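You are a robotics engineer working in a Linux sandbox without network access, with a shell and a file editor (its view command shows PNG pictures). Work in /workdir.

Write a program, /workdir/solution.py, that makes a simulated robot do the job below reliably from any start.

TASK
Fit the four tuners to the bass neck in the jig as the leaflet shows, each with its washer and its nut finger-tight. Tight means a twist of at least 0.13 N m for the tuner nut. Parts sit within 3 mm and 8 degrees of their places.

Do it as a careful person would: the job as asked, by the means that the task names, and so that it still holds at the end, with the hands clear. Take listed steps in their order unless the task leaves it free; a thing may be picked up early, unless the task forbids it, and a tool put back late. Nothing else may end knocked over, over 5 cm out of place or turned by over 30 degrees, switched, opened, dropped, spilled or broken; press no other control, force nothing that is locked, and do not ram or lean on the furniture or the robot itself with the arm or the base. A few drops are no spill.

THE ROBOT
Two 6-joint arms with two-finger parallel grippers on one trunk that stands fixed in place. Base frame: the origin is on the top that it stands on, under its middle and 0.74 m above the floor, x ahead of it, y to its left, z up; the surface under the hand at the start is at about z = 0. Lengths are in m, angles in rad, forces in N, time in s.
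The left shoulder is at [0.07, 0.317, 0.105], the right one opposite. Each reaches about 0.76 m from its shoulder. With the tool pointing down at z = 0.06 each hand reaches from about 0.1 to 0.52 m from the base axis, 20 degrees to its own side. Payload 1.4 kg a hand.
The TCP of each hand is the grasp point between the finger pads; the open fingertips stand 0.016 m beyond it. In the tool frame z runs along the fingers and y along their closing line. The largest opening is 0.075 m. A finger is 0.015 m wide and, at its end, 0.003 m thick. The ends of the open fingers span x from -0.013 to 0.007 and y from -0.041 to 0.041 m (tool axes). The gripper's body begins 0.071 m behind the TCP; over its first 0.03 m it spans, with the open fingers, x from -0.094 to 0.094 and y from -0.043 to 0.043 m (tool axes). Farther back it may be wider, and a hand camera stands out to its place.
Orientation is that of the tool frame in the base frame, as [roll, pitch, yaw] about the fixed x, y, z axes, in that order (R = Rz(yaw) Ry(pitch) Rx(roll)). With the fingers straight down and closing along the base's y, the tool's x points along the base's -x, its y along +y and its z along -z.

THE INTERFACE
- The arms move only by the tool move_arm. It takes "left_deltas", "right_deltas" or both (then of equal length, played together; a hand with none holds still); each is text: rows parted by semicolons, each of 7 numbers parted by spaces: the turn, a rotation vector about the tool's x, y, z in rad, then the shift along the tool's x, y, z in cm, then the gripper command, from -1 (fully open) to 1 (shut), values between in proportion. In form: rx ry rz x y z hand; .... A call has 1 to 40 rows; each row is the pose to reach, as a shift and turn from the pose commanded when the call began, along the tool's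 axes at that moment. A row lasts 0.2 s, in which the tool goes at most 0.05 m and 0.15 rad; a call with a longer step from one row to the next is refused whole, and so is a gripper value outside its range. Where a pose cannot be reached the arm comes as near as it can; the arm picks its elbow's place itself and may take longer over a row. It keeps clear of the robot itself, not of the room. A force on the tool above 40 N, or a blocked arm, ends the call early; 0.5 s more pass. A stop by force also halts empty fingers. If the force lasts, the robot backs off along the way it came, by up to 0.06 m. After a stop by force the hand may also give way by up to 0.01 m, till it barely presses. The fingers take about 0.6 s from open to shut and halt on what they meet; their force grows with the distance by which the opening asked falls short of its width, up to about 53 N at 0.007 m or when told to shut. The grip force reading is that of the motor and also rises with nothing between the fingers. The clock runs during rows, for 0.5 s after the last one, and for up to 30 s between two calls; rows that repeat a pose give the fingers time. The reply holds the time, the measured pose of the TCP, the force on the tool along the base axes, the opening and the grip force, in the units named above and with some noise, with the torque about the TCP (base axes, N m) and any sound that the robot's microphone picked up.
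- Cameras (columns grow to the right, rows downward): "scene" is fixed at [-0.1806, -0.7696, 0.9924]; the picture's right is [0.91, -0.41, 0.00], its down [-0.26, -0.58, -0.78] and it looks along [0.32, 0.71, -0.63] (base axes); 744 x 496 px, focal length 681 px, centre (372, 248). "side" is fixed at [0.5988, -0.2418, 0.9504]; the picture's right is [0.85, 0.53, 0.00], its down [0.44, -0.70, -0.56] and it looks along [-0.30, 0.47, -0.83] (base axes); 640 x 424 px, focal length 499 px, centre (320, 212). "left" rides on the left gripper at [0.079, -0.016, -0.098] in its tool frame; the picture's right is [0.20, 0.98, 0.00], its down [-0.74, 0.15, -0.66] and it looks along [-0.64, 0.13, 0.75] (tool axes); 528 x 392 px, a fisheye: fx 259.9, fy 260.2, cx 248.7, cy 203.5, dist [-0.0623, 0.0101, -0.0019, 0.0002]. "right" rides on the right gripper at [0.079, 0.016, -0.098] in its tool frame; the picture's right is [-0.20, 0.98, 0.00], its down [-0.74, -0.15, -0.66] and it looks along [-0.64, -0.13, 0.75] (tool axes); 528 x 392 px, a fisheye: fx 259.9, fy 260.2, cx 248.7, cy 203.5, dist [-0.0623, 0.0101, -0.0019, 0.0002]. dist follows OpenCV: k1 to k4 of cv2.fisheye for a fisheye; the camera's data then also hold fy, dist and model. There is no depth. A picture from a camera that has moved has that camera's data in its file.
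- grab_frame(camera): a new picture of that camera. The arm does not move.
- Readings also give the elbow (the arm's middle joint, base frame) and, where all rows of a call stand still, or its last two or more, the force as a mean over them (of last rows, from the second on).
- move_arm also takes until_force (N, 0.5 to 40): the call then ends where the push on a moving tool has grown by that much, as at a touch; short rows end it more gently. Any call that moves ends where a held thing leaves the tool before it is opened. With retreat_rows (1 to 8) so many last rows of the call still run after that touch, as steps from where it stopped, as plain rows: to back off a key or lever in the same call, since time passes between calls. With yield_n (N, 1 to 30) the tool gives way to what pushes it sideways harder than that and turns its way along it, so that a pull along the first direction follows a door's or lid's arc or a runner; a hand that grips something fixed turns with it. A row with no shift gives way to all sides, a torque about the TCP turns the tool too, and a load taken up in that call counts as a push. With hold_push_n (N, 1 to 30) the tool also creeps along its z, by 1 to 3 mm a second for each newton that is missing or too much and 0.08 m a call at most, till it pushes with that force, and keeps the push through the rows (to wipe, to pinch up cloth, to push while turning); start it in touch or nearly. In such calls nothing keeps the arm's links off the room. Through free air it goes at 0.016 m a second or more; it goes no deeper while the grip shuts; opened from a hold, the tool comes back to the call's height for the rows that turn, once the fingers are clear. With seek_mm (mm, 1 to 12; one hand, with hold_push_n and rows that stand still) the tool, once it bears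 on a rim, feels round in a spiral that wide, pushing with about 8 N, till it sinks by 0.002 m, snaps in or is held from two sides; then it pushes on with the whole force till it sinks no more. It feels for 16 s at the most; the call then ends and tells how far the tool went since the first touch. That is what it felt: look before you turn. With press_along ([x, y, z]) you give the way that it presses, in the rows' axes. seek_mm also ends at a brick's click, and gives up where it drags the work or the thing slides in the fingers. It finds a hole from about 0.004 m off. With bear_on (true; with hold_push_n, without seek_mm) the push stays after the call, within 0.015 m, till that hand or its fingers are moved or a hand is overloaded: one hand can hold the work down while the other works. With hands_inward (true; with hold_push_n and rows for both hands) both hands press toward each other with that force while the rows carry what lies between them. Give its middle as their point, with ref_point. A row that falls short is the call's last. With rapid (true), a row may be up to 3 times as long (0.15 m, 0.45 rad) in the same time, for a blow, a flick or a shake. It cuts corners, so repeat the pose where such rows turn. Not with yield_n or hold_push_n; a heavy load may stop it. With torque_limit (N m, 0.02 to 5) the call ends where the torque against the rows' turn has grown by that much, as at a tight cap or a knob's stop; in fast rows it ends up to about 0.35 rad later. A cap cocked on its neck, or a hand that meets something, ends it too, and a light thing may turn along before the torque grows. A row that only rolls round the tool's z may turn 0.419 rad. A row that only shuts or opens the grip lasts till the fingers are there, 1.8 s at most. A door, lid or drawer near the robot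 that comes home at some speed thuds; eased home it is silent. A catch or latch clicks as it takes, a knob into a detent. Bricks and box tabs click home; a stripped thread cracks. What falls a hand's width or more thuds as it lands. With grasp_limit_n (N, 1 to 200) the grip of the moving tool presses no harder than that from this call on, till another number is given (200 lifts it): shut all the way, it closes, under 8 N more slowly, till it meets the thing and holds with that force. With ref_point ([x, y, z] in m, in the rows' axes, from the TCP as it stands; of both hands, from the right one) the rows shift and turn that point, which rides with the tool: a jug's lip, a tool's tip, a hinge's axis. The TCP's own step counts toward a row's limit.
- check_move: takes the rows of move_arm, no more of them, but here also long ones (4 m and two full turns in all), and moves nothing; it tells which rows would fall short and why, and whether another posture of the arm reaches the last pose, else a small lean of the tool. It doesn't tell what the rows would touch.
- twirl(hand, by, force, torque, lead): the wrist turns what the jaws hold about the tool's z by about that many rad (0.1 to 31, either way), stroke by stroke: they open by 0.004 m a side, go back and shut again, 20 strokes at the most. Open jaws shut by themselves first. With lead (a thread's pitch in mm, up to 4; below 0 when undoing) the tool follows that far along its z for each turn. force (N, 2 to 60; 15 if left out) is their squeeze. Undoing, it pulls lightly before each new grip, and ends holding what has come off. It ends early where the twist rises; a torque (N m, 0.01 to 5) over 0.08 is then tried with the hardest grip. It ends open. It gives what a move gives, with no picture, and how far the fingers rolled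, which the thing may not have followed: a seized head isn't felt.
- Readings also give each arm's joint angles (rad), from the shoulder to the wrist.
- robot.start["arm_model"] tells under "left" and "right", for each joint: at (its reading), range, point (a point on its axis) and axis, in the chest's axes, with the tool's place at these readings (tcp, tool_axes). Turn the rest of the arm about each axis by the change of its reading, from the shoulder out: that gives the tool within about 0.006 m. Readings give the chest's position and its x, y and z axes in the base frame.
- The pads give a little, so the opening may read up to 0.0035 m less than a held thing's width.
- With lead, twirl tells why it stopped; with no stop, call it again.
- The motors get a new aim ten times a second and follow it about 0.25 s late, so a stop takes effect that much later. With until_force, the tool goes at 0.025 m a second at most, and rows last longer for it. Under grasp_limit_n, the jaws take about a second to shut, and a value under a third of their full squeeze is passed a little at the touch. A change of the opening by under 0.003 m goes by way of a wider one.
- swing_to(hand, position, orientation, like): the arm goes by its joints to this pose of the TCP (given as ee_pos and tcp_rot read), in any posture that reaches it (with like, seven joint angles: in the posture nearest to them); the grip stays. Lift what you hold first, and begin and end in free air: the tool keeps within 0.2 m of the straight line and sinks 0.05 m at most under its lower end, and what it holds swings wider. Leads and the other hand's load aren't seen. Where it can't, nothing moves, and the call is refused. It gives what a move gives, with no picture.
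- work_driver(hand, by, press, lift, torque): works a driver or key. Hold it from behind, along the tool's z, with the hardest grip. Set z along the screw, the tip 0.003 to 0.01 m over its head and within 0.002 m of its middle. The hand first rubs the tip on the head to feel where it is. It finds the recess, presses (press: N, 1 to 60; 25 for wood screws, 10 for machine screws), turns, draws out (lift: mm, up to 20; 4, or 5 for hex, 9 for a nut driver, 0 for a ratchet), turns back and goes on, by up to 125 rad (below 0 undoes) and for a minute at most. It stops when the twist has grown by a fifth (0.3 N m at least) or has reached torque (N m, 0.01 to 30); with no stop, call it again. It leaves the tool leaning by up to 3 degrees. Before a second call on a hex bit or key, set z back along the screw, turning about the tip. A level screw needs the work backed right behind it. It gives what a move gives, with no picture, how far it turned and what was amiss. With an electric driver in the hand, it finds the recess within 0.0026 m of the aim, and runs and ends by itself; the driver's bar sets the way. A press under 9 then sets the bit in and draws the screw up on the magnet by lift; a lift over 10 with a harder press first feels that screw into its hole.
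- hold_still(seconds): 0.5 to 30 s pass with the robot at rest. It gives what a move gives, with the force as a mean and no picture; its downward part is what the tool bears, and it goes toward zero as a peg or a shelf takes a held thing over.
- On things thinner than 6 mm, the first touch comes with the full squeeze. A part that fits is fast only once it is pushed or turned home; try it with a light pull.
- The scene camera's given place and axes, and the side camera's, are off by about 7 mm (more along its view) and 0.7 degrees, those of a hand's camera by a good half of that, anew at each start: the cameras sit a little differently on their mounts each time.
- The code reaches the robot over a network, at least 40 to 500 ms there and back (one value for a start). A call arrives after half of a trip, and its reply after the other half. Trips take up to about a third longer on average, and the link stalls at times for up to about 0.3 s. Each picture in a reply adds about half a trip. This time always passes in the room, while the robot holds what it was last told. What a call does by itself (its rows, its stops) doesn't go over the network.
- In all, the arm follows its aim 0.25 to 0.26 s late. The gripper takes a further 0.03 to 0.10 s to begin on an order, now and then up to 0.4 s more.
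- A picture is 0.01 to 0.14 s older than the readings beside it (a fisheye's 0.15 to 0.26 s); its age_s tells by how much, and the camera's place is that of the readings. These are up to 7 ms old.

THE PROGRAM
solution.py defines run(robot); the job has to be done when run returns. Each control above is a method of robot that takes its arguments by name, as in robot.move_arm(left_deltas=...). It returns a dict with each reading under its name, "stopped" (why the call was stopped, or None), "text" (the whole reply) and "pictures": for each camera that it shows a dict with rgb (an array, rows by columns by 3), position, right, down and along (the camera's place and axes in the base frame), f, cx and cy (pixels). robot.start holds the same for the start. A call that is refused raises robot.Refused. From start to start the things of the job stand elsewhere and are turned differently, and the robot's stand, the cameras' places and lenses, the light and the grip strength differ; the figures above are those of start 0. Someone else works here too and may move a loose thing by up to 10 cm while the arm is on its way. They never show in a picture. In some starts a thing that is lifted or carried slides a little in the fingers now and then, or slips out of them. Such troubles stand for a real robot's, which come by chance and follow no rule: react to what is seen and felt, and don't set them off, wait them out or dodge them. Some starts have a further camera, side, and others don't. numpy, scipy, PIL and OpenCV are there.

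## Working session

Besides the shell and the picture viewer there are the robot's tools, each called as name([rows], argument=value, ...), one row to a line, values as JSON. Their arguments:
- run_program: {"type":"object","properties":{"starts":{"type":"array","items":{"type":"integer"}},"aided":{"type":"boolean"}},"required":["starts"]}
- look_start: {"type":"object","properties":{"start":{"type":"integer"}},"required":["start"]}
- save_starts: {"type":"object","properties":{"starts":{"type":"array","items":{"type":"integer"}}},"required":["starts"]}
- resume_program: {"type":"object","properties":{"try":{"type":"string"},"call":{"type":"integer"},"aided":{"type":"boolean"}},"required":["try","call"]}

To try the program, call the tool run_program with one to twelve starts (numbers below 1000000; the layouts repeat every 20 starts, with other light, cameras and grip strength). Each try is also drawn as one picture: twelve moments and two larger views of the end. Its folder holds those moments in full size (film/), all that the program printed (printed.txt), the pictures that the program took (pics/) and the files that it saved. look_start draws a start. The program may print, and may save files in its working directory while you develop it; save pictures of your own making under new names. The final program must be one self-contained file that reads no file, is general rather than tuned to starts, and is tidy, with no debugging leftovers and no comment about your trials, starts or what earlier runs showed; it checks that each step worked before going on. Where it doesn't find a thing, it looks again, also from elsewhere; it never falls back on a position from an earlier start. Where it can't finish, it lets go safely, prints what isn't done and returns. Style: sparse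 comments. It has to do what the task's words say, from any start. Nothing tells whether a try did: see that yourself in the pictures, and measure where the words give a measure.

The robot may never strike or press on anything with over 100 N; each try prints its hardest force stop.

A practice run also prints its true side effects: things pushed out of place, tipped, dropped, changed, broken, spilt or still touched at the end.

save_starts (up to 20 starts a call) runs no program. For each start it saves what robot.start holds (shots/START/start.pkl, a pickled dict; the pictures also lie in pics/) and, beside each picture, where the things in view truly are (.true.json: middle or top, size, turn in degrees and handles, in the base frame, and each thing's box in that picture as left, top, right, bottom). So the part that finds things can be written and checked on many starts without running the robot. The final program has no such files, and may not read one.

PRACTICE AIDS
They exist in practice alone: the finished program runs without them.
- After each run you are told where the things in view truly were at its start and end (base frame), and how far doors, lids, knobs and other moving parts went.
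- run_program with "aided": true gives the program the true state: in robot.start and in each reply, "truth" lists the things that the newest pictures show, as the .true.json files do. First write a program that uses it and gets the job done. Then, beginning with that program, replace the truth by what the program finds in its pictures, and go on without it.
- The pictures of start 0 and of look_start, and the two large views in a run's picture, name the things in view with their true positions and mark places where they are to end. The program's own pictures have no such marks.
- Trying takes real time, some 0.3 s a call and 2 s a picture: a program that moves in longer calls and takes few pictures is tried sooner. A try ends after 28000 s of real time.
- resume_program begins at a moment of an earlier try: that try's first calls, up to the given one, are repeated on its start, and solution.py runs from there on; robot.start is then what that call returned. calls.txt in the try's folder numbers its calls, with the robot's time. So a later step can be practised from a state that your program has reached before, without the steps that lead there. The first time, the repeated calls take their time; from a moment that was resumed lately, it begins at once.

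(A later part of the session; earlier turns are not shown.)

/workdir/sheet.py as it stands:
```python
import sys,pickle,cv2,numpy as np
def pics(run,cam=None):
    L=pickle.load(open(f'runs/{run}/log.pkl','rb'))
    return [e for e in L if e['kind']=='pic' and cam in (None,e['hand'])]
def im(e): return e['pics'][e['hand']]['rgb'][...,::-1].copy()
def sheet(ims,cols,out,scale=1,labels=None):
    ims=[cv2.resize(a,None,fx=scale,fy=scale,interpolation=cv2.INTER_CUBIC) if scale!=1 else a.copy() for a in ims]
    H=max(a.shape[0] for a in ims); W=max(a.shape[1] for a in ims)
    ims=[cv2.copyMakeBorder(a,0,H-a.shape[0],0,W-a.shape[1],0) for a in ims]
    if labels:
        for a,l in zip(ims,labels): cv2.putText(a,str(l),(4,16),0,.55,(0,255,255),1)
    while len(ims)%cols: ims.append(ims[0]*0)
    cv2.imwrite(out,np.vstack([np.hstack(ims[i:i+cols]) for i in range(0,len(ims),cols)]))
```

```bash
cd /workdir && ls && cat src/a_geo.py && cat build.py
```

```text
Q.pkl
__pycache__
ba.py
ba0.pkl
ba1.pkl
ba2.py
build.py
cam.py
core.py
dev.py
dims.pkl
edges.py
err.py
err2.py
err3.py
fake.py
fing.py
kin.py
mkviews.py
models.py
pics
runs
sheet.py
shots
solution.py
src
start0
t1.py
t2.py
t3.py
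tmp
v
views.pkl
viz.py
"""Fits the four tuners to the bass neck in the jig, each with its washer and nut."""
import cv2
import numpy as np
from scipy.spatial.transform import Rotation

MM = 1e-3
DEG = np.pi / 180


class Trouble(Exception):
    """A step that did not work out."""


# ---------------------------------------------------------------- geometry

def frame(p=(0, 0, 0), turn=(0, 0, 0)):
    T = np.eye(4)
    T[:3, :3] = cv2.Rodrigues(np.array(turn, float))[0]
    T[:3, 3] = p
    return T


def flat(x, y, z=0., yaw=0.):
    return frame((x, y, z), (0, 0, yaw))


def raised(T, dz):
    return flat(0, 0, dz) @ T


def inv(T):
    return np.linalg.inv(T)


def at(T, points):
    return np.asarray(points, float) @ T[:3, :3].T + T[:3, 3]


def nudged(T, twist):
    """T shifted, and turned about its own origin, along the base axes."""
    N = frame(turn=twist[3:]) @ T
    N[:3, 3] = T[:3, 3] + twist[:3]
    return N


def gap(A, B):
    """The twist that nudges B onto A."""
    R = A[:3, :3] @ B[:3, :3].T
    return np.r_[A[:3, 3] - B[:3, 3], Rotation.from_matrix(R).as_rotvec()]


def yaw_of(T):
    return np.arctan2(T[1, 0], T[0, 0])


def tilt_of(T):
    return np.arccos(min(1., abs(T[2, 2])))


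def wrap(a, period=2 * np.pi):
    return (a + period / 2) % period - period / 2


def norm(v):
    return np.linalg.norm(v, axis=-1)


def apart(A, B):
    return norm(A[:2, 3] - B[:2, 3])


def ring(r, n, z=0., phase=0.):
    a = phase + np.arange(n) * 2 * np.pi / n
    return np.c_[r * np.cos(a), r * np.sin(a), np.full(n, z)]


def box(x0, x1, y0, y1):
    return np.array([(x0, y0), (x1, y0), (x1, y1), (x0, y1)])


def prism(corners, z0, z1):
    return np.array([(x, y, z) for z in (z0, z1) for x, y in corners])


FLIP = np.diag([-1., 1, -1, 1])


def down(p, heading=0., pitch=0.):
    """Tool pose with the fingers down; the hand camera looks along the heading."""
    return flat(*p, heading) @ frame(turn=(0, -pitch, 0)) @ FLIP


# ---------------------------------------------------------------- arm model

UPPER, FORE, WRIST = .264, np.array([.245, 0, .06]), .074
TCP = np.array([.044, 0, .1663])
LOW = np.array([-2.583, -1.536, .45, -1.536, .035, -2.059])
HIGH = np.array([3.019, 2.059, 3.054, 1.536, 3.107, 2.059])


def root(side):
    return np.array([.06, -.3 * side, .105])


def forward(side, q, stretch=(0, 0)):
    a, b = q[1], q[1] + q[2] - np.pi / 2
    T = flat(*root(side), side * q[0]) @ flat(.02, 0)
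    T = T @ frame((UPPER + stretch[0]) * np.array([np.sin(a), 0, np.cos(a)]), (0, b, 0))
    T = T @ frame(FORE + [stretch[1], 0, 0], (0, q[3] - np.pi / 2, 0))
    T = T @ frame((0, 0, -WRIST), (side * (np.pi / 2 - q[4]), 0, 0))
    return T @ flat(0, 0, 0, -side * q[5]) @ FLIP @ frame(TCP)


def backward(side, T):
    w = at(T, -TCP) - root(side)
    yaw = np.arctan2(w[1], w[0])
    M = flat(0, 0, 0, -yaw) @ T @ FLIP
    pitch, lean, roll = np.arctan2(M[0, 2], M[2, 2]), -np.arcsin(M[1, 2]), np.arctan2(M[1, 0], M[1, 1])
    r, z = norm(w[:2]) - .02 + WRIST * np.sin(pitch), w[2] + WRIST * np.cos(pitch)
    fore = norm(FORE)
    bend = np.arccos(np.clip((r * r + z * z - UPPER ** 2 - fore ** 2) / (2 * UPPER * fore), -1, 1))
    q1 = np.arctan2(r, z) - np.arctan2(fore * np.sin(bend), UPPER + fore * np.cos(bend))
    q2 = bend + np.arctan2(FORE[2], FORE[0])
    return np.array([side * yaw, q1, q2, pitch + np.pi - q1 - q2, np.pi / 2 - side * lean, -side * roll])


def room(q):
    """How far the joints are from their nearest stop."""
    return min((q - LOW).min(), (HIGH - q).min())


# What the readings leave out: camera mount, arm base, joint zeros, sag, backlash, link lengths, drift.
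MOUNT, BASE, ZERO, SAG, LASH, STRETCH, DRIFT = (slice(a, b) for a, b in zip(
    (0, 6, 12, 18, 21, 22, 24), (6, 12, 18, 21, 22, 24, 30)))
SPREAD = np.r_[4, 2.5, 4, 5, 5, 5, 4, 4, 3, 14, 14, 10, 5, 8, 5, 40, 30, 25, 10, 12, 12, .6, 2.5, 2.5,
               1, .8, .8, .8, .8, .8] * MM


def true_tool(side, q, strain, error):
    a, b = q[1], q[1] + q[2] - np.pi / 2
    c = b + q[3] - np.pi / 2
    elbow, fore = UPPER * np.sin(a), FORE[0] * np.cos(b) + FORE[2] * np.sin(b)
    wrist = -WRIST * np.sin(c)
    hand = -TCP[2] * np.sin(c) - TCP[0] * np.cos(c) * np.cos(q[5])
    lash = np.array([3.4 * MM + error[LASH][0], 0, 0, 0, .8 * MM, .8 * MM])
    q = q + error[ZERO] + error[DRIFT] - lash * np.tanh(strain / .004) - .04 * strain
    q[1:4] += (.03 + error[SAG]) * [elbow + (fore + wrist) * 2 / 3, fore + wrist, wrist + hand]
    foot = frame(root(side))
    return nudged(foot, error[BASE]) @ inv(foot) @ forward(side, q, error[STRETCH])


def camera_mount(side):
    turn = (-.5152, -.6324, 1.6896) if side > 0 else (-.5998, -.4875, 1.3036)
    return frame((.0786, .0163 * side, -.0978), turn)
import glob
def source(): return '\n\n'.join(open(f).read().rstrip('\n')+'\n' for f in sorted(glob.glob('/workdir/src/*.py')))
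if __name__=='__main__': open('/workdir/core.py','w').write(source())
```

```bash
cd /workdir && cat src/b_view.py
```

```text
# ---------------------------------------------------------------- pictures

TABLE, BRIGHT, DARK, METAL = range(4)
FINE = .5  # the weight of repeating edges, which count only once the fit is close
ALWAYS, NEAR, FAR, RIM = (-1, 1), (.12, 1), (-1, -.03), (-.09, .09)


def ramp(x, a, b):
    return np.clip((x - a) / (b - a), 0, 1)


def sample(image, uv):
    flatter = uv.astype(np.float32).reshape(len(uv), -1, 2)
    out = cv2.remap(image, flatter[..., 0], flatter[..., 1], cv2.INTER_LINEAR)
    return out.reshape(uv.shape[:-1] + image.shape[2:])


class View:
    """A picture with its camera; colours are taken relative to the table's green."""

    def __init__(self, picture):
        self.T = frame(picture['position'])
        self.T[:3, :3] = Rotation.from_matrix(np.c_[picture['right'], picture['down'], picture['along']]).as_matrix()
        self.focal = np.array([picture['f'], picture.get('fy', picture['f'])])
        self.centre = np.array([picture['cx'], picture['cy']])
        self.dist = picture.get('dist') if picture.get('model') == 'fisheye' else None
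        rgb = cv2.GaussianBlur(picture['rgb'].astype(np.float32), (0, 0), .7)
        log = np.log(rgb + 4)
        green = (log[..., 1] - log[..., 0] > .12) & (log[..., 1] - log[..., 2] > .05) & (rgb[..., 1] > 35)
        log -= np.median(log[green], 0) if green.sum() > 500 else np.log([105, 130, 100])
        self.light, self.red, self.blue = log.mean(2), log[..., 0] - log[..., 1], log[..., 2] - log[..., 1]
        self.table = ramp(self.red, .2, .08) * ramp(self.light, -1.5, -1.1)
        self.wood = ramp(self.blue, -.02, -.1) * ramp(self.red, .1, .25)
        self.metal = (ramp(self.red, .05, .22) * ramp(self.red, .62, .48) * ramp(self.blue, -.12, .04)
                      * ramp(self.light, -.9, -.5))
        self.brown = self.wood * ramp(self.red, .48, .56) * ramp(self.light, .1, -.1)
        self.pale = self.wood * ramp(self.red, .58, .5) * ramp(self.light, -.5, -.2)
        self.rose = ramp(self.red, .4, .5) * ramp(self.blue, -.14, -.06)
        self.layers = np.dstack([rgb, self.light]), np.dstack([self.red, self.metal])
        self.clear = np.ones(self.light.shape, np.uint8)
        if self.dist is not None:
            self.clear = cv2.circle(0 * self.clear, tuple(map(int, self.centre)), int(1.03 * self.focal[0]), 1, -1)

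    @property
    def eye(self):
        return self.T[:3, 3]

    def project(self, points):
        X = (points - self.eye) @ self.T[:3, :3]
        if self.dist is None:
            return X[..., :2] / np.maximum(X[..., 2:], 1e-3) * self.focal + self.centre
        r = norm(X[..., :2]) + 1e-12
        t = np.minimum(np.arctan2(r, X[..., 2]), 1.6)
        scale = t * np.polyval([*self.dist[::-1], 1], t * t) / r
        return X[..., :2] * scale[..., None] * self.focal + self.centre

    def sees(self, points):
        return sample(self.clear, self.project(points)) > 0

    def hide(self, points, margin=2):
        """Marks the outline of a convex solid as being in the way."""
        pairs = (points[:, None] + points[None]).reshape(-1, 3) / 2
        hull = cv2.convexHull(self.project(pairs).round().astype(np.int32))
        cv2.fillConvexPoly(self.clear, hull, 0)
        cv2.polylines(self.clear, [hull], True, 0, 2 * margin + 1)

    def edges(self, shape, T, reach, masked=True):
        """Finds the shape's edges within `reach` pixels: points, normals, pixels (far off if none), weights."""
        X, along, out = at(T, shape[:, :3]), shape[:, 3:6] @ T[:3, :3].T, shape[:, 6:9] @ T[:3, :3].T
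        ray = self.eye - X
        facing = (out * ray).sum(1) / norm(ray)
        uv = self.project(X)
        size = np.array(self.clear.shape[::-1])
        keep = ((facing >= shape[:, 10]) & (facing <= shape[:, 11]) & (norm(ray) < .42) & (ray[:, 2] > .3 * norm(ray))
                & (uv > 4).all(1) & (uv < size - 5).all(1))
        if masked:
            keep &= sample(self.clear, uv) > 0
        if not keep.any():
            return X[:0], uv[:0], uv[:0], facing[:0]
        X, uv, kind = X[keep], uv[keep], shape[keep, 9:10]
        tangent = self.project(X + along[keep] * 1e-4) - uv
        tangent /= norm(tangent)[:, None] + 1e-12
        normal = tangent[:, ::-1] * [1, -1]
        normal *= np.sign(((self.project(X + out[keep] * 1e-4) - uv) * normal).sum(1))[:, None]
        s = np.arange(-reach - 2.5, reach + 2.51, .5)
        line = uv[:, None] + s[:, None] * normal[:, None]
        profile = np.dstack([sum(sample(layer, line + k * tangent[:, None]) for k in (-.8, 0, .8)) / 3
                             for layer in self.layers])
        step, s = profile[:, :-8] - profile[:, 8:], s[4:-4]
        likeness = np.clip(np.select([kind == TABLE, kind == BRIGHT, kind == DARK],
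                                     [step[..., 4] / .25 * (profile[:, 8:, 4] < .12), step[..., 3] / .5,
                                      -step[..., 3] / .5], step[..., 5] / .7), 0, 1)
        colour = step[..., :3] / (norm(step[..., :3])[..., None] + 1e-6)
        slope = np.maximum(((profile[:, 3:-5, :3] - profile[:, 5:-3, :3]) * colour).sum(2), 0)
        peak = (slope[:, 1:-1] >= slope[:, :-2]) & (slope[:, 1:-1] > slope[:, 2:])
        merit = peak * (likeness * np.sqrt(slope) * np.exp(-.8 * (s / reach) ** 2))[:, 1:-1]
        i, j = np.arange(len(X)), merit.argmax(1) + 1
        a, b, c = slope[i, j - 1], slope[i, j], slope[i, j + 1]
        hit = uv + (s[j] + np.clip((a - c) / np.minimum(a - 2 * b + c, -1e-6), -1, 1) / 4)[:, None] * normal
        found = (merit.max(1) > 0) & (b > 3) & (likeness[i, j] > .35) & (sample(self.clear, hit) >= masked)
        return X, normal, np.where(found[:, None], hit, uv + 99 * normal), shape[keep, 12] * (.5 + likeness[i, j] / 2)

    def misses(self, X, normal, hit):
        """Pixels by which points miss their edges, and how that changes as the points move."""
        uv = self.project(X + np.r_[np.zeros((1, 3)), np.eye(3) * 1e-5][:, None])
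        return ((uv[0] - hit) * normal).sum(1), ((uv[1:] - uv[0]) * normal).sum(2).T * 1e5

    def plan(self, layer, area, z, cell):
        """The layer as seen from above on the level z; rows run along x. Also where it is known."""
        x, y = np.meshgrid(np.arange(area[0], area[1], cell), np.arange(area[2], area[3], cell), indexing='ij')
        X = np.dstack([x, y, np.full_like(x, z)])
        uv = self.project(X)
        known = (sample(self.clear, uv) > 0) & (self.eye[2] - z > .4 * norm(X - self.eye))
        return sample(layer.astype(np.float32), uv), known


def levers(X, slope, T):
    return np.c_[slope, np.cross(X - T[:3, 3], slope)]


def trust(miss, weight, reach):
    scale = max(.15 * reach, .4)
    return .3 * weight * (abs(miss) < 50) / (scale ** 2 + miss ** 2)


def share(miss, weight):
    """The share of the edge points that agree, and how many there are."""
    return weight @ (abs(miss) < 1) / max(weight.sum(), 1), weight.sum()


def fit(views, shape, T, spread, reaches=(6, 4, 3, 2, 2)):
    """Moves a shape onto its edges. Returns its pose and the share of edge points that agree."""
    start, prior = T, np.diag(1 / np.square(spread))
    for reach in reaches:
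        A, b, good, seen = prior.copy(), prior @ gap(start, T), 0, 0
        for view in views:
            X, normal, hit, weight = view.edges(shape, T, reach)
            miss, slope = view.misses(X, normal, hit)
            J, w = levers(X, slope, T), trust(miss, weight, 1.5 * reach)
            A, b = A + J.T @ (J * w[:, None]), b - J.T @ (w * miss)
            good, seen = good + np.prod(share(miss, weight)), seen + weight.sum()
        T = nudged(T, np.linalg.solve(A, b))
    return T, good / max(seen, 8)


# ---------------------------------------------------------------- shapes (mm)
# One row an edge point: place, tangent, outward way, kind, the facings that show it, weight.

def edge(a, b, n, kind, facing=ALWAYS, out=None, weight=1., trim=.1):
    a, b = np.array(a, float), np.array(b, float)
    t = (b - a) / norm(b - a)
    s = trim + (1 - 2 * trim) * (np.arange(n) + .5) / n
    rest = np.r_[t, (t[1], -t[0], 0) if out is None else out, kind, facing, weight]
    return np.c_[(a + s[:, None] * (b - a)) * MM, np.tile(rest, (n, 1))]


def outline(corners, z, counts, kind, facing=ALWAYS, **more):
    ends = zip(corners, np.roll(corners, -1, 0), np.broadcast_to(counts, len(corners)))
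    return np.vstack([edge([*a, z], [*b, z], n, kind, facing, **more) for a, b, n in ends if n])


def circle(x, y, z, r, n, kind, facing=ALWAYS, weight=1., inward=False):
    out = ring(1, n)
    return np.c_[(r * out + [x, y, z]) * MM, ring(1, n, 0, np.pi / 2), -out if inward else out,
                 np.tile(np.r_[kind, facing, weight], (n, 1))]


def finger_shape(width):
    w, rows = width / 2 / MM, []
    for s in (-1, 1):
        rows += [edge([6.5, s * (w + 3.25), 13], [6.4, s * (w + 6.1), -3], 10, DARK, out=[0, s, 0], trim=0),
                 edge([6.6, s * (w + 6.8), -10], [6.6, s * (w + 15.05), -30], 10, DARK, out=[0, s, 0], trim=0),
                 edge([-7, s * (w - .25), 13], [-37.5, s * (w + 1.5), -20], 14, DARK, out=[0, -s, 0], trim=0),
                 edge([6.05, s * (w + 1.2), 16], [6.05, s * (w + 1.8), 16], 3, DARK, out=[.7, 0, .7], weight=2)]
    return np.vstack(rows)


def hand_solids(width):
    w = width / 2 / MM
    tip = np.r_[prism(box(-4, 6.5, w, w + 3), 16, 16), prism(box(-26, 6.5, w, w + 6.5), -8, -8)]
    shank = np.r_[tip[8:], prism(box(-68, 7, w, w + 27), -71, -54)]
    return [s * [MM, k * MM, MM] for s in (tip, shank) for k in (-1, 1)] + [prism(box(-94, 25, -60, 60), -90, -71) * MM]


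# The jig and the neck share their origin: the middle between the four posts, y toward the heel.
JIG_TOP, BAR_TOP, HEAD_TOP, BOARD_TOP = .016, .0095, .014, .0077
JIG_HEAD, JIG_BAR, CRADLE = box(-48.6, 48.6, -73.7, 74.9), box(-20.3, 20.3, 74.9, 405), box(-42, 42, 403, 457)
BOARD = box(-38.2, 38.2, -80.7, 80.7)
HOLES = [(s * 24.3, v + s * 11.1) for v in (-29.3, 29.3) for s in (1, -1)]
PEGS = [(-19.1, v) for v in (-60, -20, 20, 60)]


def jig_shape(bare):
    rows = [outline(JIG_HEAD, 16, (14, 22, 0, 22), TABLE, FAR, trim=.04),
            outline(JIG_HEAD, 0, (14, 22, 0, 22), TABLE, NEAR, trim=.04, weight=.3)]
    for s in (-1, 1):
        for z, bar, facing, weight in ((16, 9.2, FAR, 1), (0, 0, NEAR, .3)):
            rows.append(edge([s * 24, 74.9, z], [s * 48.6, 74.9, z], 3, TABLE, facing, [0, 1, 0], weight))
            if bare:
                rows.append(edge([s * 20.3, 85, bar], [s * 20.3, 385, bar], 40, TABLE, facing, [s, 0, 0], weight, 0))
        for v in (-29.35, 29.35) if bare else ():
            arrow = [(s * 38.6, v - s * 6.6), (s * 47.6, v), (s * 38.6, v + s * 6.6)]
            rows.append(outline(arrow, 16, (4, 4, 5), BRIGHT, trim=.15))
    return np.vstack(rows)


def neck_shape(holes):
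    rows = [circle(x, y, 14, 7.25, 12, DARK) for x, y in HOLES if holes]
    rows.append(edge([-22, 458, 28.3], [22, 458, 28.3], 6, TABLE, FAR, [0, 1, 0]))
    frets = 102.2 + 539.7 * (1 - 2 ** (-np.arange(20) / 12))
    for s in (-1, 1):
        rows += [edge([s * 43.5, -45, 14], [s * 43.5, 55, 14], 12, TABLE, FAR, [s, 0, 0]),
                 edge([s * 20.4, 102.2, 28.3], [s * 27.6, 458, 28.3], 45, TABLE, FAR, [s, 0, 0], trim=.02)]
        rows += [edge([-20, v + s * 1.5, 28.8], [20, v + s * 1.5, 28.8], 4, BRIGHT, out=[0, s, 0], weight=FINE)
                 for v in frets[1:19]]
    rows += [circle(0, frets[k - 1:k + 1].mean(), 28.3, 2.75, 8, BRIGHT) for k in (3, 5, 7, 9, 15, 17)]
    return np.vstack(rows)


def board_shape():
    return np.r_[outline(BOARD, 7.7, (10, 20, 10, 20), TABLE, FAR, trim=.04),
                 outline(BOARD, 0, (10, 20, 10, 20), TABLE, NEAR, trim=.04, weight=.3)]


# Colour patches by which the large things are first found: layer, corners, weight.
LOOKS = {
    'jig': [('brown', JIG_HEAD, 1.5), ('brown', box(-18, 18, 75, 400), 1),
            ('table', box(-68, -52, -90, 90), 1), ('table', box(52, 68, -90, 90), 1),
            ('table', box(-50, 50, -93, -77), 2), ('table', box(-45, -24, 80, 390), .5),
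            ('table', box(24, 45, 80, 390), .5)],
    'neck': [('pale', [(-15, -68), (15, -68), (42, -45), (42, 58), (20, 95), (-20, 95), (-42, 58), (-42, -45)], 1),
             ('rose', [(-19, 105), (19, 105), (26, 456), (-26, 456)], 1),
             ('table', box(-65, -48, -80, 70), .7), ('table', box(-30, 30, -92, -74), 1.5),
             ('table', box(-50, -33, 95, 470), .5), ('table', box(-30, 30, 464, 484), 1.5)],
    'board': [('pale', box(-5, 37, -79, 79), 1), ('pale', box(-37, -5, -79, 79), .3),
              ('table', box(-54, -41, -90, 90), 1), ('table', box(41, 54, -90, 90), 1),
              ('table', box(-40, 40, -97, -84), 2), ('table', box(-40, 40, 84, 97), 2)]}
AREA = (.06, .6, -.42, .7)


def search(views, name, z, cell=.004):
    """The best place for a large thing's colour patches, and how well they fit there (1 at best)."""
    maps = {}
    for layer in {patch[0] for patch in LOOKS[name]}:
        plans = [view.plan(getattr(view, layer), AREA, z, cell) for view in views]
        maps[layer] = sum((2 * seen - 1) * known for seen, known in plans) / np.maximum(sum(k for _, k in plans), 1)
    best = (None, -1)
    for yaw in np.arange(-30, 31, 2) * DEG:
        patches = [(layer, at(flat(0, 0, 0, yaw), prism(corners, 0, 0))[:, 1::-1] * MM / cell, weight)
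                   for layer, corners, weight in LOOKS[name]]
        corners = np.vstack([patch[1] for patch in patches])
        low, high = np.floor(corners.min(0)).astype(int), np.ceil(corners.max(0)).astype(int)
        kernels = {layer: np.zeros((high - low + 1)[::-1], np.float32) for layer in maps}
        for layer, corners, weight in patches:
            cv2.fillConvexPoly(kernels[layer], cv2.convexHull((corners - low).round().astype(np.int32)), weight)
        score = sum(cv2.filter2D(maps[layer].astype(np.float32), -1, kernels[layer], anchor=tuple(map(int, -low)),
                                 borderType=cv2.BORDER_CONSTANT) for layer in maps)
        score /= sum(kernel.sum() for kernel in kernels.values())
        i, j = np.unravel_index(score.argmax(), score.shape)
        if score[i, j] > best[1]:
            best = flat(AREA[0] + i * cell, AREA[2] + j * cell, 0, yaw), score[i, j]
    return best
```

```bash
cd /workdir && cat src/c_arm.py && cat t2.py && cat viz.py && cat dev.py
```

```text
# ---------------------------------------------------------------- where hands and large things truly are

class Landmark:
    def __init__(self, slots):
        self.slots, self.origin, self.shape = slots, None, None


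class Estimate:
    """Kalman filter over both arms' errors and the poses of the neck and the peg board.

    The jig stays where it was first seen; the robot's stand takes up that first error.
    """

    def __init__(self):
        self.x = np.zeros(78)
        self.cov = np.diag(np.r_[SPREAD, SPREAD, np.full(18, MM)] ** 2)
        stand = np.zeros((78, 3))
        for first, side in ((6, 1), (36, -1)):
            stand[[first, first + 1, first + 5]] = [[.012, 0, .01 * side], [0, .012, .006], [0, 0, .03]]
        self.cov += stand @ stand.T
        self.random = np.random.default_rng(0)
        self.marks = {name: Landmark(slice(60 + 6 * i, 66 + 6 * i)) for i, name in enumerate(('jig', 'neck', 'board'))}

    def pose(self, name):
        mark = self.marks[name]
        return nudged(mark.origin, self.x[mark.slots])

    def place(self, name, T, shape, spread=(.006, .006, 1e-5, 1e-5, 1e-5, .04)):
        mark = self.marks[name]
        mark.origin, mark.shape = T, shape
        self.x[mark.slots] = self.cov[mark.slots] = self.cov[:, mark.slots] = 0
        self.cov[mark.slots, mark.slots] = np.diag(np.square(spread))

    def moved(self, arm, travel):
        keep = np.exp(-travel / .05)
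        i = np.arange(78)[arm.slots][DRIFT]
        self.x[i] *= keep
        self.cov[i] *= keep[:, None]
        self.cov[:, i] *= keep
        self.cov[i, i] += (1 - keep ** 2) * SPREAD[DRIFT] ** 2

    def update(self, arm, view, fingers=False, seed=None):
        """Fits the camera to the edges in view and returns the names of the things that agreed with it.

        `seed` is where the jig seems to be, if that is far from where it is.
        """
        before, info = self.x.copy(), np.linalg.inv(self.cov)
        frames = arm.frames(before[arm.slots])
        nearby = [arm.frames(before[arm.slots] + step) for step in np.eye(30) * 1e-6]
        d_tool, d_camera = (np.array([gap(near[k], frames[k]) for near in nearby]).T * 1e6 for k in (0, 1))
        shapes = {name: mark.shape for name, mark in self.marks.items() if mark.shape is not None}
        if fingers:
            shapes = {'fingers': finger_shape(arm.width)}

        def compare(name, reach, pairs=None):
            tool, view.T = arm.frames(self.x[arm.slots])
            T, shape = tool if fingers else self.pose(name), shapes[name]
            X, normal, hit, weight = pairs or view.edges(shape[(shape[:, 12] != FINE) | (reach < 4)], T, reach, not fingers)
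            miss, slope = view.misses(X, normal, hit)
            J = np.zeros((len(X), 78))
            J[:, arm.slots] = -levers(X, slope, view.T) @ d_camera
            if fingers:
                J[:, arm.slots] += levers(X, slope, T) @ d_tool
            else:
                J[:, self.marks[name].slots] = levers(X, slope, T)
            return miss, J, weight

        def descend(start, reaches):
            self.x = start.copy()
            for turn in range(12):
                A, b, agreement = info.copy(), info @ (before - self.x), {}
                for name, reach in reaches.items():
                    reach = max(2.5, reach * .8 ** turn)
                    miss, J, weight = compare(name, reach)
                    w = trust(miss, weight, reach)
                    A, b, agreement[name] = A + J.T @ (J * w[:, None]), b - J.T @ (w * miss), share(miss, weight)
                self.x += np.linalg.solve(A, b)
                if max(reaches.values()) * .8 ** turn < 1.6:
                    break
            worst, support = min(agreement, key=agreement.get), sum(map(np.prod, agreement.values()))
            if agreement[worst][0] > .5:
                enough = fingers or support > 6 * max(reaches.values()) - 12
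                return (support, self.x, A, set(reaches)) if enough else nothing
            rest = {name: reach for name, reach in reaches.items() if name != worst}
            return descend(start, rest) if rest else nothing

        best = nothing = (0, before, info, set())
        reaches, view.T, start = {}, frames[1], before
        if seed is not None:
            corners = np.repeat(prism(JIG_HEAD, 0, 16) * MM, 2, 0)
            pairs = at(self.pose('jig'), corners), np.tile(np.eye(2), (8, 1)), view.project(at(seed, corners)), None
            miss, J, _ = compare('jig', 0, pairs)
            self.x = start = before - np.linalg.solve(info + J.T @ J / 9, J.T @ miss / 9)
        for name in shapes:
            J = compare(name, 2)[1]
            if len(J) > 8:
                reaches[name] = np.clip(3.5 * np.sqrt(np.median(((J @ self.cov) * J).sum(1))), 3, 18 if fingers else 12)
        for attempt in range(12 if reaches else 0):
            offset = 2 * self.random.multivariate_normal(np.zeros(78), self.cov, method='cholesky') if attempt else 0
            best = max(best, descend(start + offset, reaches), key=lambda result: result[0])
            if len(best[3]) == len(reaches) or (best[3] and max(reaches.values()) < 4):
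                break
        self.x, self.cov = best[1], np.linalg.inv(best[2])
        view.T = arm.frames(self.x[arm.slots])[1]
        view.missed = set(reaches) - best[3]
        return best[3]


# ---------------------------------------------------------------- moving an arm

FRICTION = np.array([5, 10, 8, 6, 5, 6.5]) * MM
OPEN = .075


class Arm:
    def __init__(self, job, name):
        self.job, self.name = job, name
        self.side = 1 if name == 'right' else -1
        self.slots = slice(0, 30) if name == 'right' else slice(30, 60)
        self.q = None
        self.note(job.robot.start)
        self.aim, self.opening = self.q.copy(), OPEN
        self.droop = np.array([0, 2, 1.5, 0, 0, 0]) * MM
        self.offsets = []

    def note(self, reply):
        self.reading = frame(reply[self.name + '_ee_pos'],
                             Rotation.from_euler('xyz', reply[self.name + '_tcp_rot']).as_rotvec())
        q, self.q = self.q, backward(self.side, self.reading)
        if q is not None:
            self.job.estimate.moved(self, np.maximum(abs(self.q - q) - .002, 0))
        self.width = reply[self.name + '_width']
        self.force = np.array(reply.get(self.name + '_mean force', reply[self.name + '_force']))

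    def frames(self, error):
        tool = true_tool(self.side, self.q, self.aim - self.q, error)
        return tool, tool @ frame(error[:3], error[3:6]) @ camera_mount(self.side)

    @property
    def tool(self):
        return self.frames(self.job.estimate.x[self.slots])[0]

    def joints(self, T):
        """The joint readings at which the tool truly stands at T."""
        aim = T
        for _ in range(3):
            true = true_tool(self.side, backward(self.side, aim), np.zeros(6), self.job.estimate.x[self.slots])
            aim = nudged(aim, gap(T, true))
        return backward(self.side, aim)

    def leaned(self, T, margin=.05):
        """T, leaned outward as far as the wrist needs; None if that is too far."""
        out = T[:3, 3] - root(self.side)
        axis = np.array([out[1], -out[0], 0]) / norm(out[:2])
        for lean in np.arange(0, .9, .03):
            leaning = nudged(T, np.r_[0, 0, 0, axis * lean])
            if room(self.joints(leaning)) > margin:
                return leaning

    def take(self, picture):
        view = View(picture)
        seen = view.T @ inv(camera_mount(self.side))
        self.offsets.append(self.reading[:3, 3] - seen[:3, 3])
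        self.q = backward(self.side, frame(np.median(self.offsets, 0)) @ seen)
        return view

    def mask(self, view):
        for solid in hand_solids(self.width):
            view.hide(at(self.tool, solid))
from core import *; import core,pickle,time,sys,kin
from sheet import *
np.set_printoptions(precision=1,suppress=True,linewidth=170,legacy='1.25')
class J: pass
def replay(run,first=None,verbose=True):
    st=int(run.split('start')[1]); job=J(); job.robot=J(); job.robot.start=pickle.load(open(f'shots/{st}/start.pkl','rb')); E=job.estimate=Estimate()
    arms={h:Arm(job,h) for h in ('left','right')}; out=[]
    for h,a in arms.items(): v=a.take(job.robot.start['pictures'][h]); print(E.update(a,v,fingers=True),E.x[a.slots][:6]*1000)
    L=[e for e in pics(run) if e['tag']!='fingers']; R=[e for e in L if e['hand']=='right']; Lf=[e for e in L if e['hand']=='left']
    L=[R[25],R[18]]+R+[Lf[15],Lf[14],Lf[13],Lf[10],Lf[8],Lf[7]]+Lf
    if first: L+=pics(first)
    done=set()
    for k,e in enumerate(L):
        h=e['hand']; a=arms[h]; a.note(e['read']); a.aim=kin.ik(h,e['P'],e['R']); v=a.take(e['pics'][h]); t=time.time()
        if h not in done or k==1: E.update(a,v,fingers=True)
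        T0,v.T=a.frames(E.x[a.slots]); a.mask(v); seed=None
        if h not in done:
            T,s=search([v],'jig',.012); print('jig',T[:2,3]*1000,round(s,2))
            if not done: E.place('jig',T,jig_shape(True),[1e-5]*6)
            else: seed=T
        if k==1:
            E.update(a,v)
            for n,z,sh in (('neck',.02,neck_shape(True)),('board',.008,board_shape())):
                T,s=search([v],n,z); print(n,T[:2,3]*1000,round(yaw_of(T)/DEG),round(s,2)); E.place(n,T,sh,(.006,.006,1e-5,1e-5,1e-5,.04))
        done.add(h); ag=E.update(a,v,seed=seed); v.hand=h; v.tool=a.tool; v.e=e; v.P={n:E.pose(n) for n,m in E.marks.items() if m.origin is not None}; out.append(v)
        if verbose: print(k,h[0],gap(a.tool,T0)*np.repeat([1000,57.3],3),ag,v.missed,round(time.time()-t,2))
    return out,{n:E.pose(n) for n in E.marks}
if __name__=='__main__': replay(sys.argv[1])
from core import *
from sheet import sheet
def draw(v,items,scale=2,rgb=None):
    rgb=v.layers[0][...,:3] if rgb is None else rgb
    a=cv2.resize(np.clip(rgb,0,255).astype('uint8')[...,::-1],None,fx=scale,fy=scale,interpolation=cv2.INTER_CUBIC)
    m=cv2.resize(v.clear,None,fx=scale,fy=scale,interpolation=cv2.INTER_NEAREST); a[cv2.morphologyEx(m,cv2.MORPH_GRADIENT,np.ones((2,2)))>0]=(255,80,0)
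    for sh,T in items:
        X,n,hit,w=v.edges(sh,T,2.5); u=v.project(X)
        for p,h,ww in zip(u,hit,w): cv2.circle(a,tuple(np.round(scale*(p+.5)-.5).astype(int)),1 if scale<4 else 2,(0,255,255) if np.linalg.norm(p-h)<.9 else (0,0,255),-1)
    return a
def crop(a,v,p,scale,r):
    u=(scale*v.project(np.array(p,float))).astype(int); R=r*scale; b=cv2.copyMakeBorder(a,R,R,R,R,0); u=np.clip(u,0,np.array(a.shape[1::-1])-1); return b[u[1]:u[1]+2*R,u[0]:u[0]+2*R]
import pickle,json,glob
def views(st):
    L,P=pickle.load(open('/workdir/views.pkl','rb'))[st]; V=[]
    for d in L:
        v=View(d['pic']); v.T=d['T']; v.tool=d['tool']; v.hand=d['hand']; v.rgb=d['pic']['rgb']
        for s in hand_solids(d['w']): v.hide(at(v.tool,s))
        V.append(v)
    return V,P
def truth(st,name):
    T={}
    for f in glob.glob(f'/workdir/shots/{st%20}/pics/*.true.json'):
        for t in json.load(open(f))['things']:
            if t['name']==name: T[tuple(t['centre'])]=t
    return list(T.values())
def top(v,T,z,x0,x1,y0,y1,res=.125,grid=5):
    x,y=np.meshgrid(np.arange(x0,x1,res),np.arange(y1,y0,-res)); uv=v.project(at(T,np.dstack([x,y,x*0+z])*MM)).astype('f4')
    a=cv2.remap(v.rgb,uv[...,0],uv[...,1],cv2.INTER_CUBIC)[...,::-1].copy()
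    if grid:
        for gx in range(-500,500,grid):
            for gy in range(-500,500,grid):
                if x0<=gx<x1 and y0<gy<=y1: cv2.circle(a,(int((gx-x0)/res),int((y1-gy)/res)),2 if gx==0 or gy==0 else 1,(0,255,255) if gx%10==0 and gy%10==0 else (255,0,0),-1)
    return a
import numpy as np, time, os, pickle, sys
from scipy.spatial.transform import Rotation as Rot
np.set_printoptions(precision=4, suppress=True, linewidth=160)
from kin import *
def down(yaw=0., pitch=0., roll=0.):
    """yaw: heading of the camera's view; pitch>0: fingers lean ahead"""
    return Rot.from_euler('z',yaw).as_matrix()@Rot.from_euler('y',-pitch).as_matrix()@Rot.from_euler('x',roll).as_matrix()@np.diag([-1.,1,-1])
class Bot:
    def __init__(s, robot):
        s.r=robot; s.last=robot.start; s.log=[]; s.g={'left':-1,'right':-1}
        s.P={h:s.pos(h) for h in s.g}; s.R={h:s.rot(h) for h in s.g}
    def pos(s,h): return np.array(s.last[h+'_ee_pos'])
    def rot(s,h): return Rot.from_euler('xyz',s.last[h+'_tcp_rot']).as_matrix()
    def rec(s,kind,h,r,**k):
        if 'time_s' in r: s.last=r
        s.log.append(dict(kind=kind,hand=h,P=s.P[h].copy() if h in s.P else None,R=s.R[h].copy() if h in s.P else None,read={a:b for a,b in s.last.items() if a not in('pictures','arm_model')},pics=r['pictures'],truth=r.get('truth'),**k))
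        if r['stopped']: print('STOP',r['stopped'])
        return r
    def swing(s,h,P,R):
        r=s.r.swing_to(hand=h,position=list(map(float,P)),orientation=list(map(float,Rot.from_matrix(R).as_euler('xyz'))))
        s.P[h]=np.array(P,float); s.R[h]=R
        return s.rec('swing',h,r)
    def rows(s,h,poses,g=None,**k):
        if g is not None: s.g[h]=g
        t=[]
        for P,R in poses:
            assert ok(h,P,R,.005),(h,P,ik(h,np.array(P),R))
            t.append(' '.join('%.5f'%x for x in [*Rot.from_matrix(s.R[h].T@R).as_rotvec(),*(100*s.R[h].T@(np.array(P)-s.P[h])),s.g[h]]))
        r=s.r.move_arm(**{h+'_deltas':';'.join(t)},**k)
        s.P[h]=np.array(poses[-1][0],float); s.R[h]=poses[-1][1]
        s.rec('move',h,r,kw=k,poses=poses)
        if r['stopped'] or 'out of reach' in r['text']: s.P[h]=s.pos(h); s.R[h]=s.rot(h); print('RESET',r['stopped'])
        return r
    def q(s,h): return ik(h,s.pos(h),s.rot(h))
    def qc(s,h): return ik(h,s.P[h],s.R[h])
    def go(s,h,P,R,zs=.1,hold=2):
        P=np.array(P,float); a=s.P[h].copy(); a[2]=max(a[2],min(zs,a[2]+.06)); c=P.copy(); c[2]=max(c[2],zs)
        way=[s.qc(h),ik(h,a,lean(h,a,s.R[h])),ik(h,c,lean(h,c,R)),ik(h,P,R)]; way=[w for w in way if w is not None]; poses=[]
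        for u,v in zip(way,way[1:]):
            (p0,r0),(p1,r1)=fk(h,u),fk(h,v)
            n=int(np.ceil(max(np.linalg.norm(p1-p0)/.035,np.abs(v-u).sum()/.3,np.abs(v-u)[[0,4,5]].sum()/.14+abs((v-u)[1:4].sum())/.14)))
            poses+=[fk(h,u+(v-u)*i/n) for i in range(1,n+1)]
        poses+=[poses[-1]]*hold
        for i in range(0,len(poses),40): r=s.rows(h,poses[i:i+40])
        return r
    def move(s,h,P=None,R=None,g=None,step=.04,turn=.14,hold=0,**k):
        P=s.P[h] if P is None else np.array(P,float); R=s.R[h] if R is None else R
        w=Rot.from_matrix(s.R[h].T@R).as_rotvec()
        n=int(max(1,np.ceil(np.linalg.norm(P-s.P[h])/step),np.ceil(np.linalg.norm(w)/turn)))
        poses=[(s.P[h]+(P-s.P[h])*i/n, s.R[h]@Rot.from_rotvec(w*i/n).as_matrix()) for i in range(1,n+1)]
        return s.rows(h,poses+[poses[-1]]*hold,g,**k)
    def pic(s,cam,tag=''):
        return s.rec('pic',cam,s.r.grab_frame(camera=cam),tag=tag)['pictures'][cam]
    def save(s): pickle.dump(s.log,open('log.pkl','wb'))
    def err(s,h): return np.r_[1000*(s.pos(h)-s.P[h]),np.degrees(Rot.from_matrix(s.rot(h)@s.R[h].T).as_rotvec())]
```

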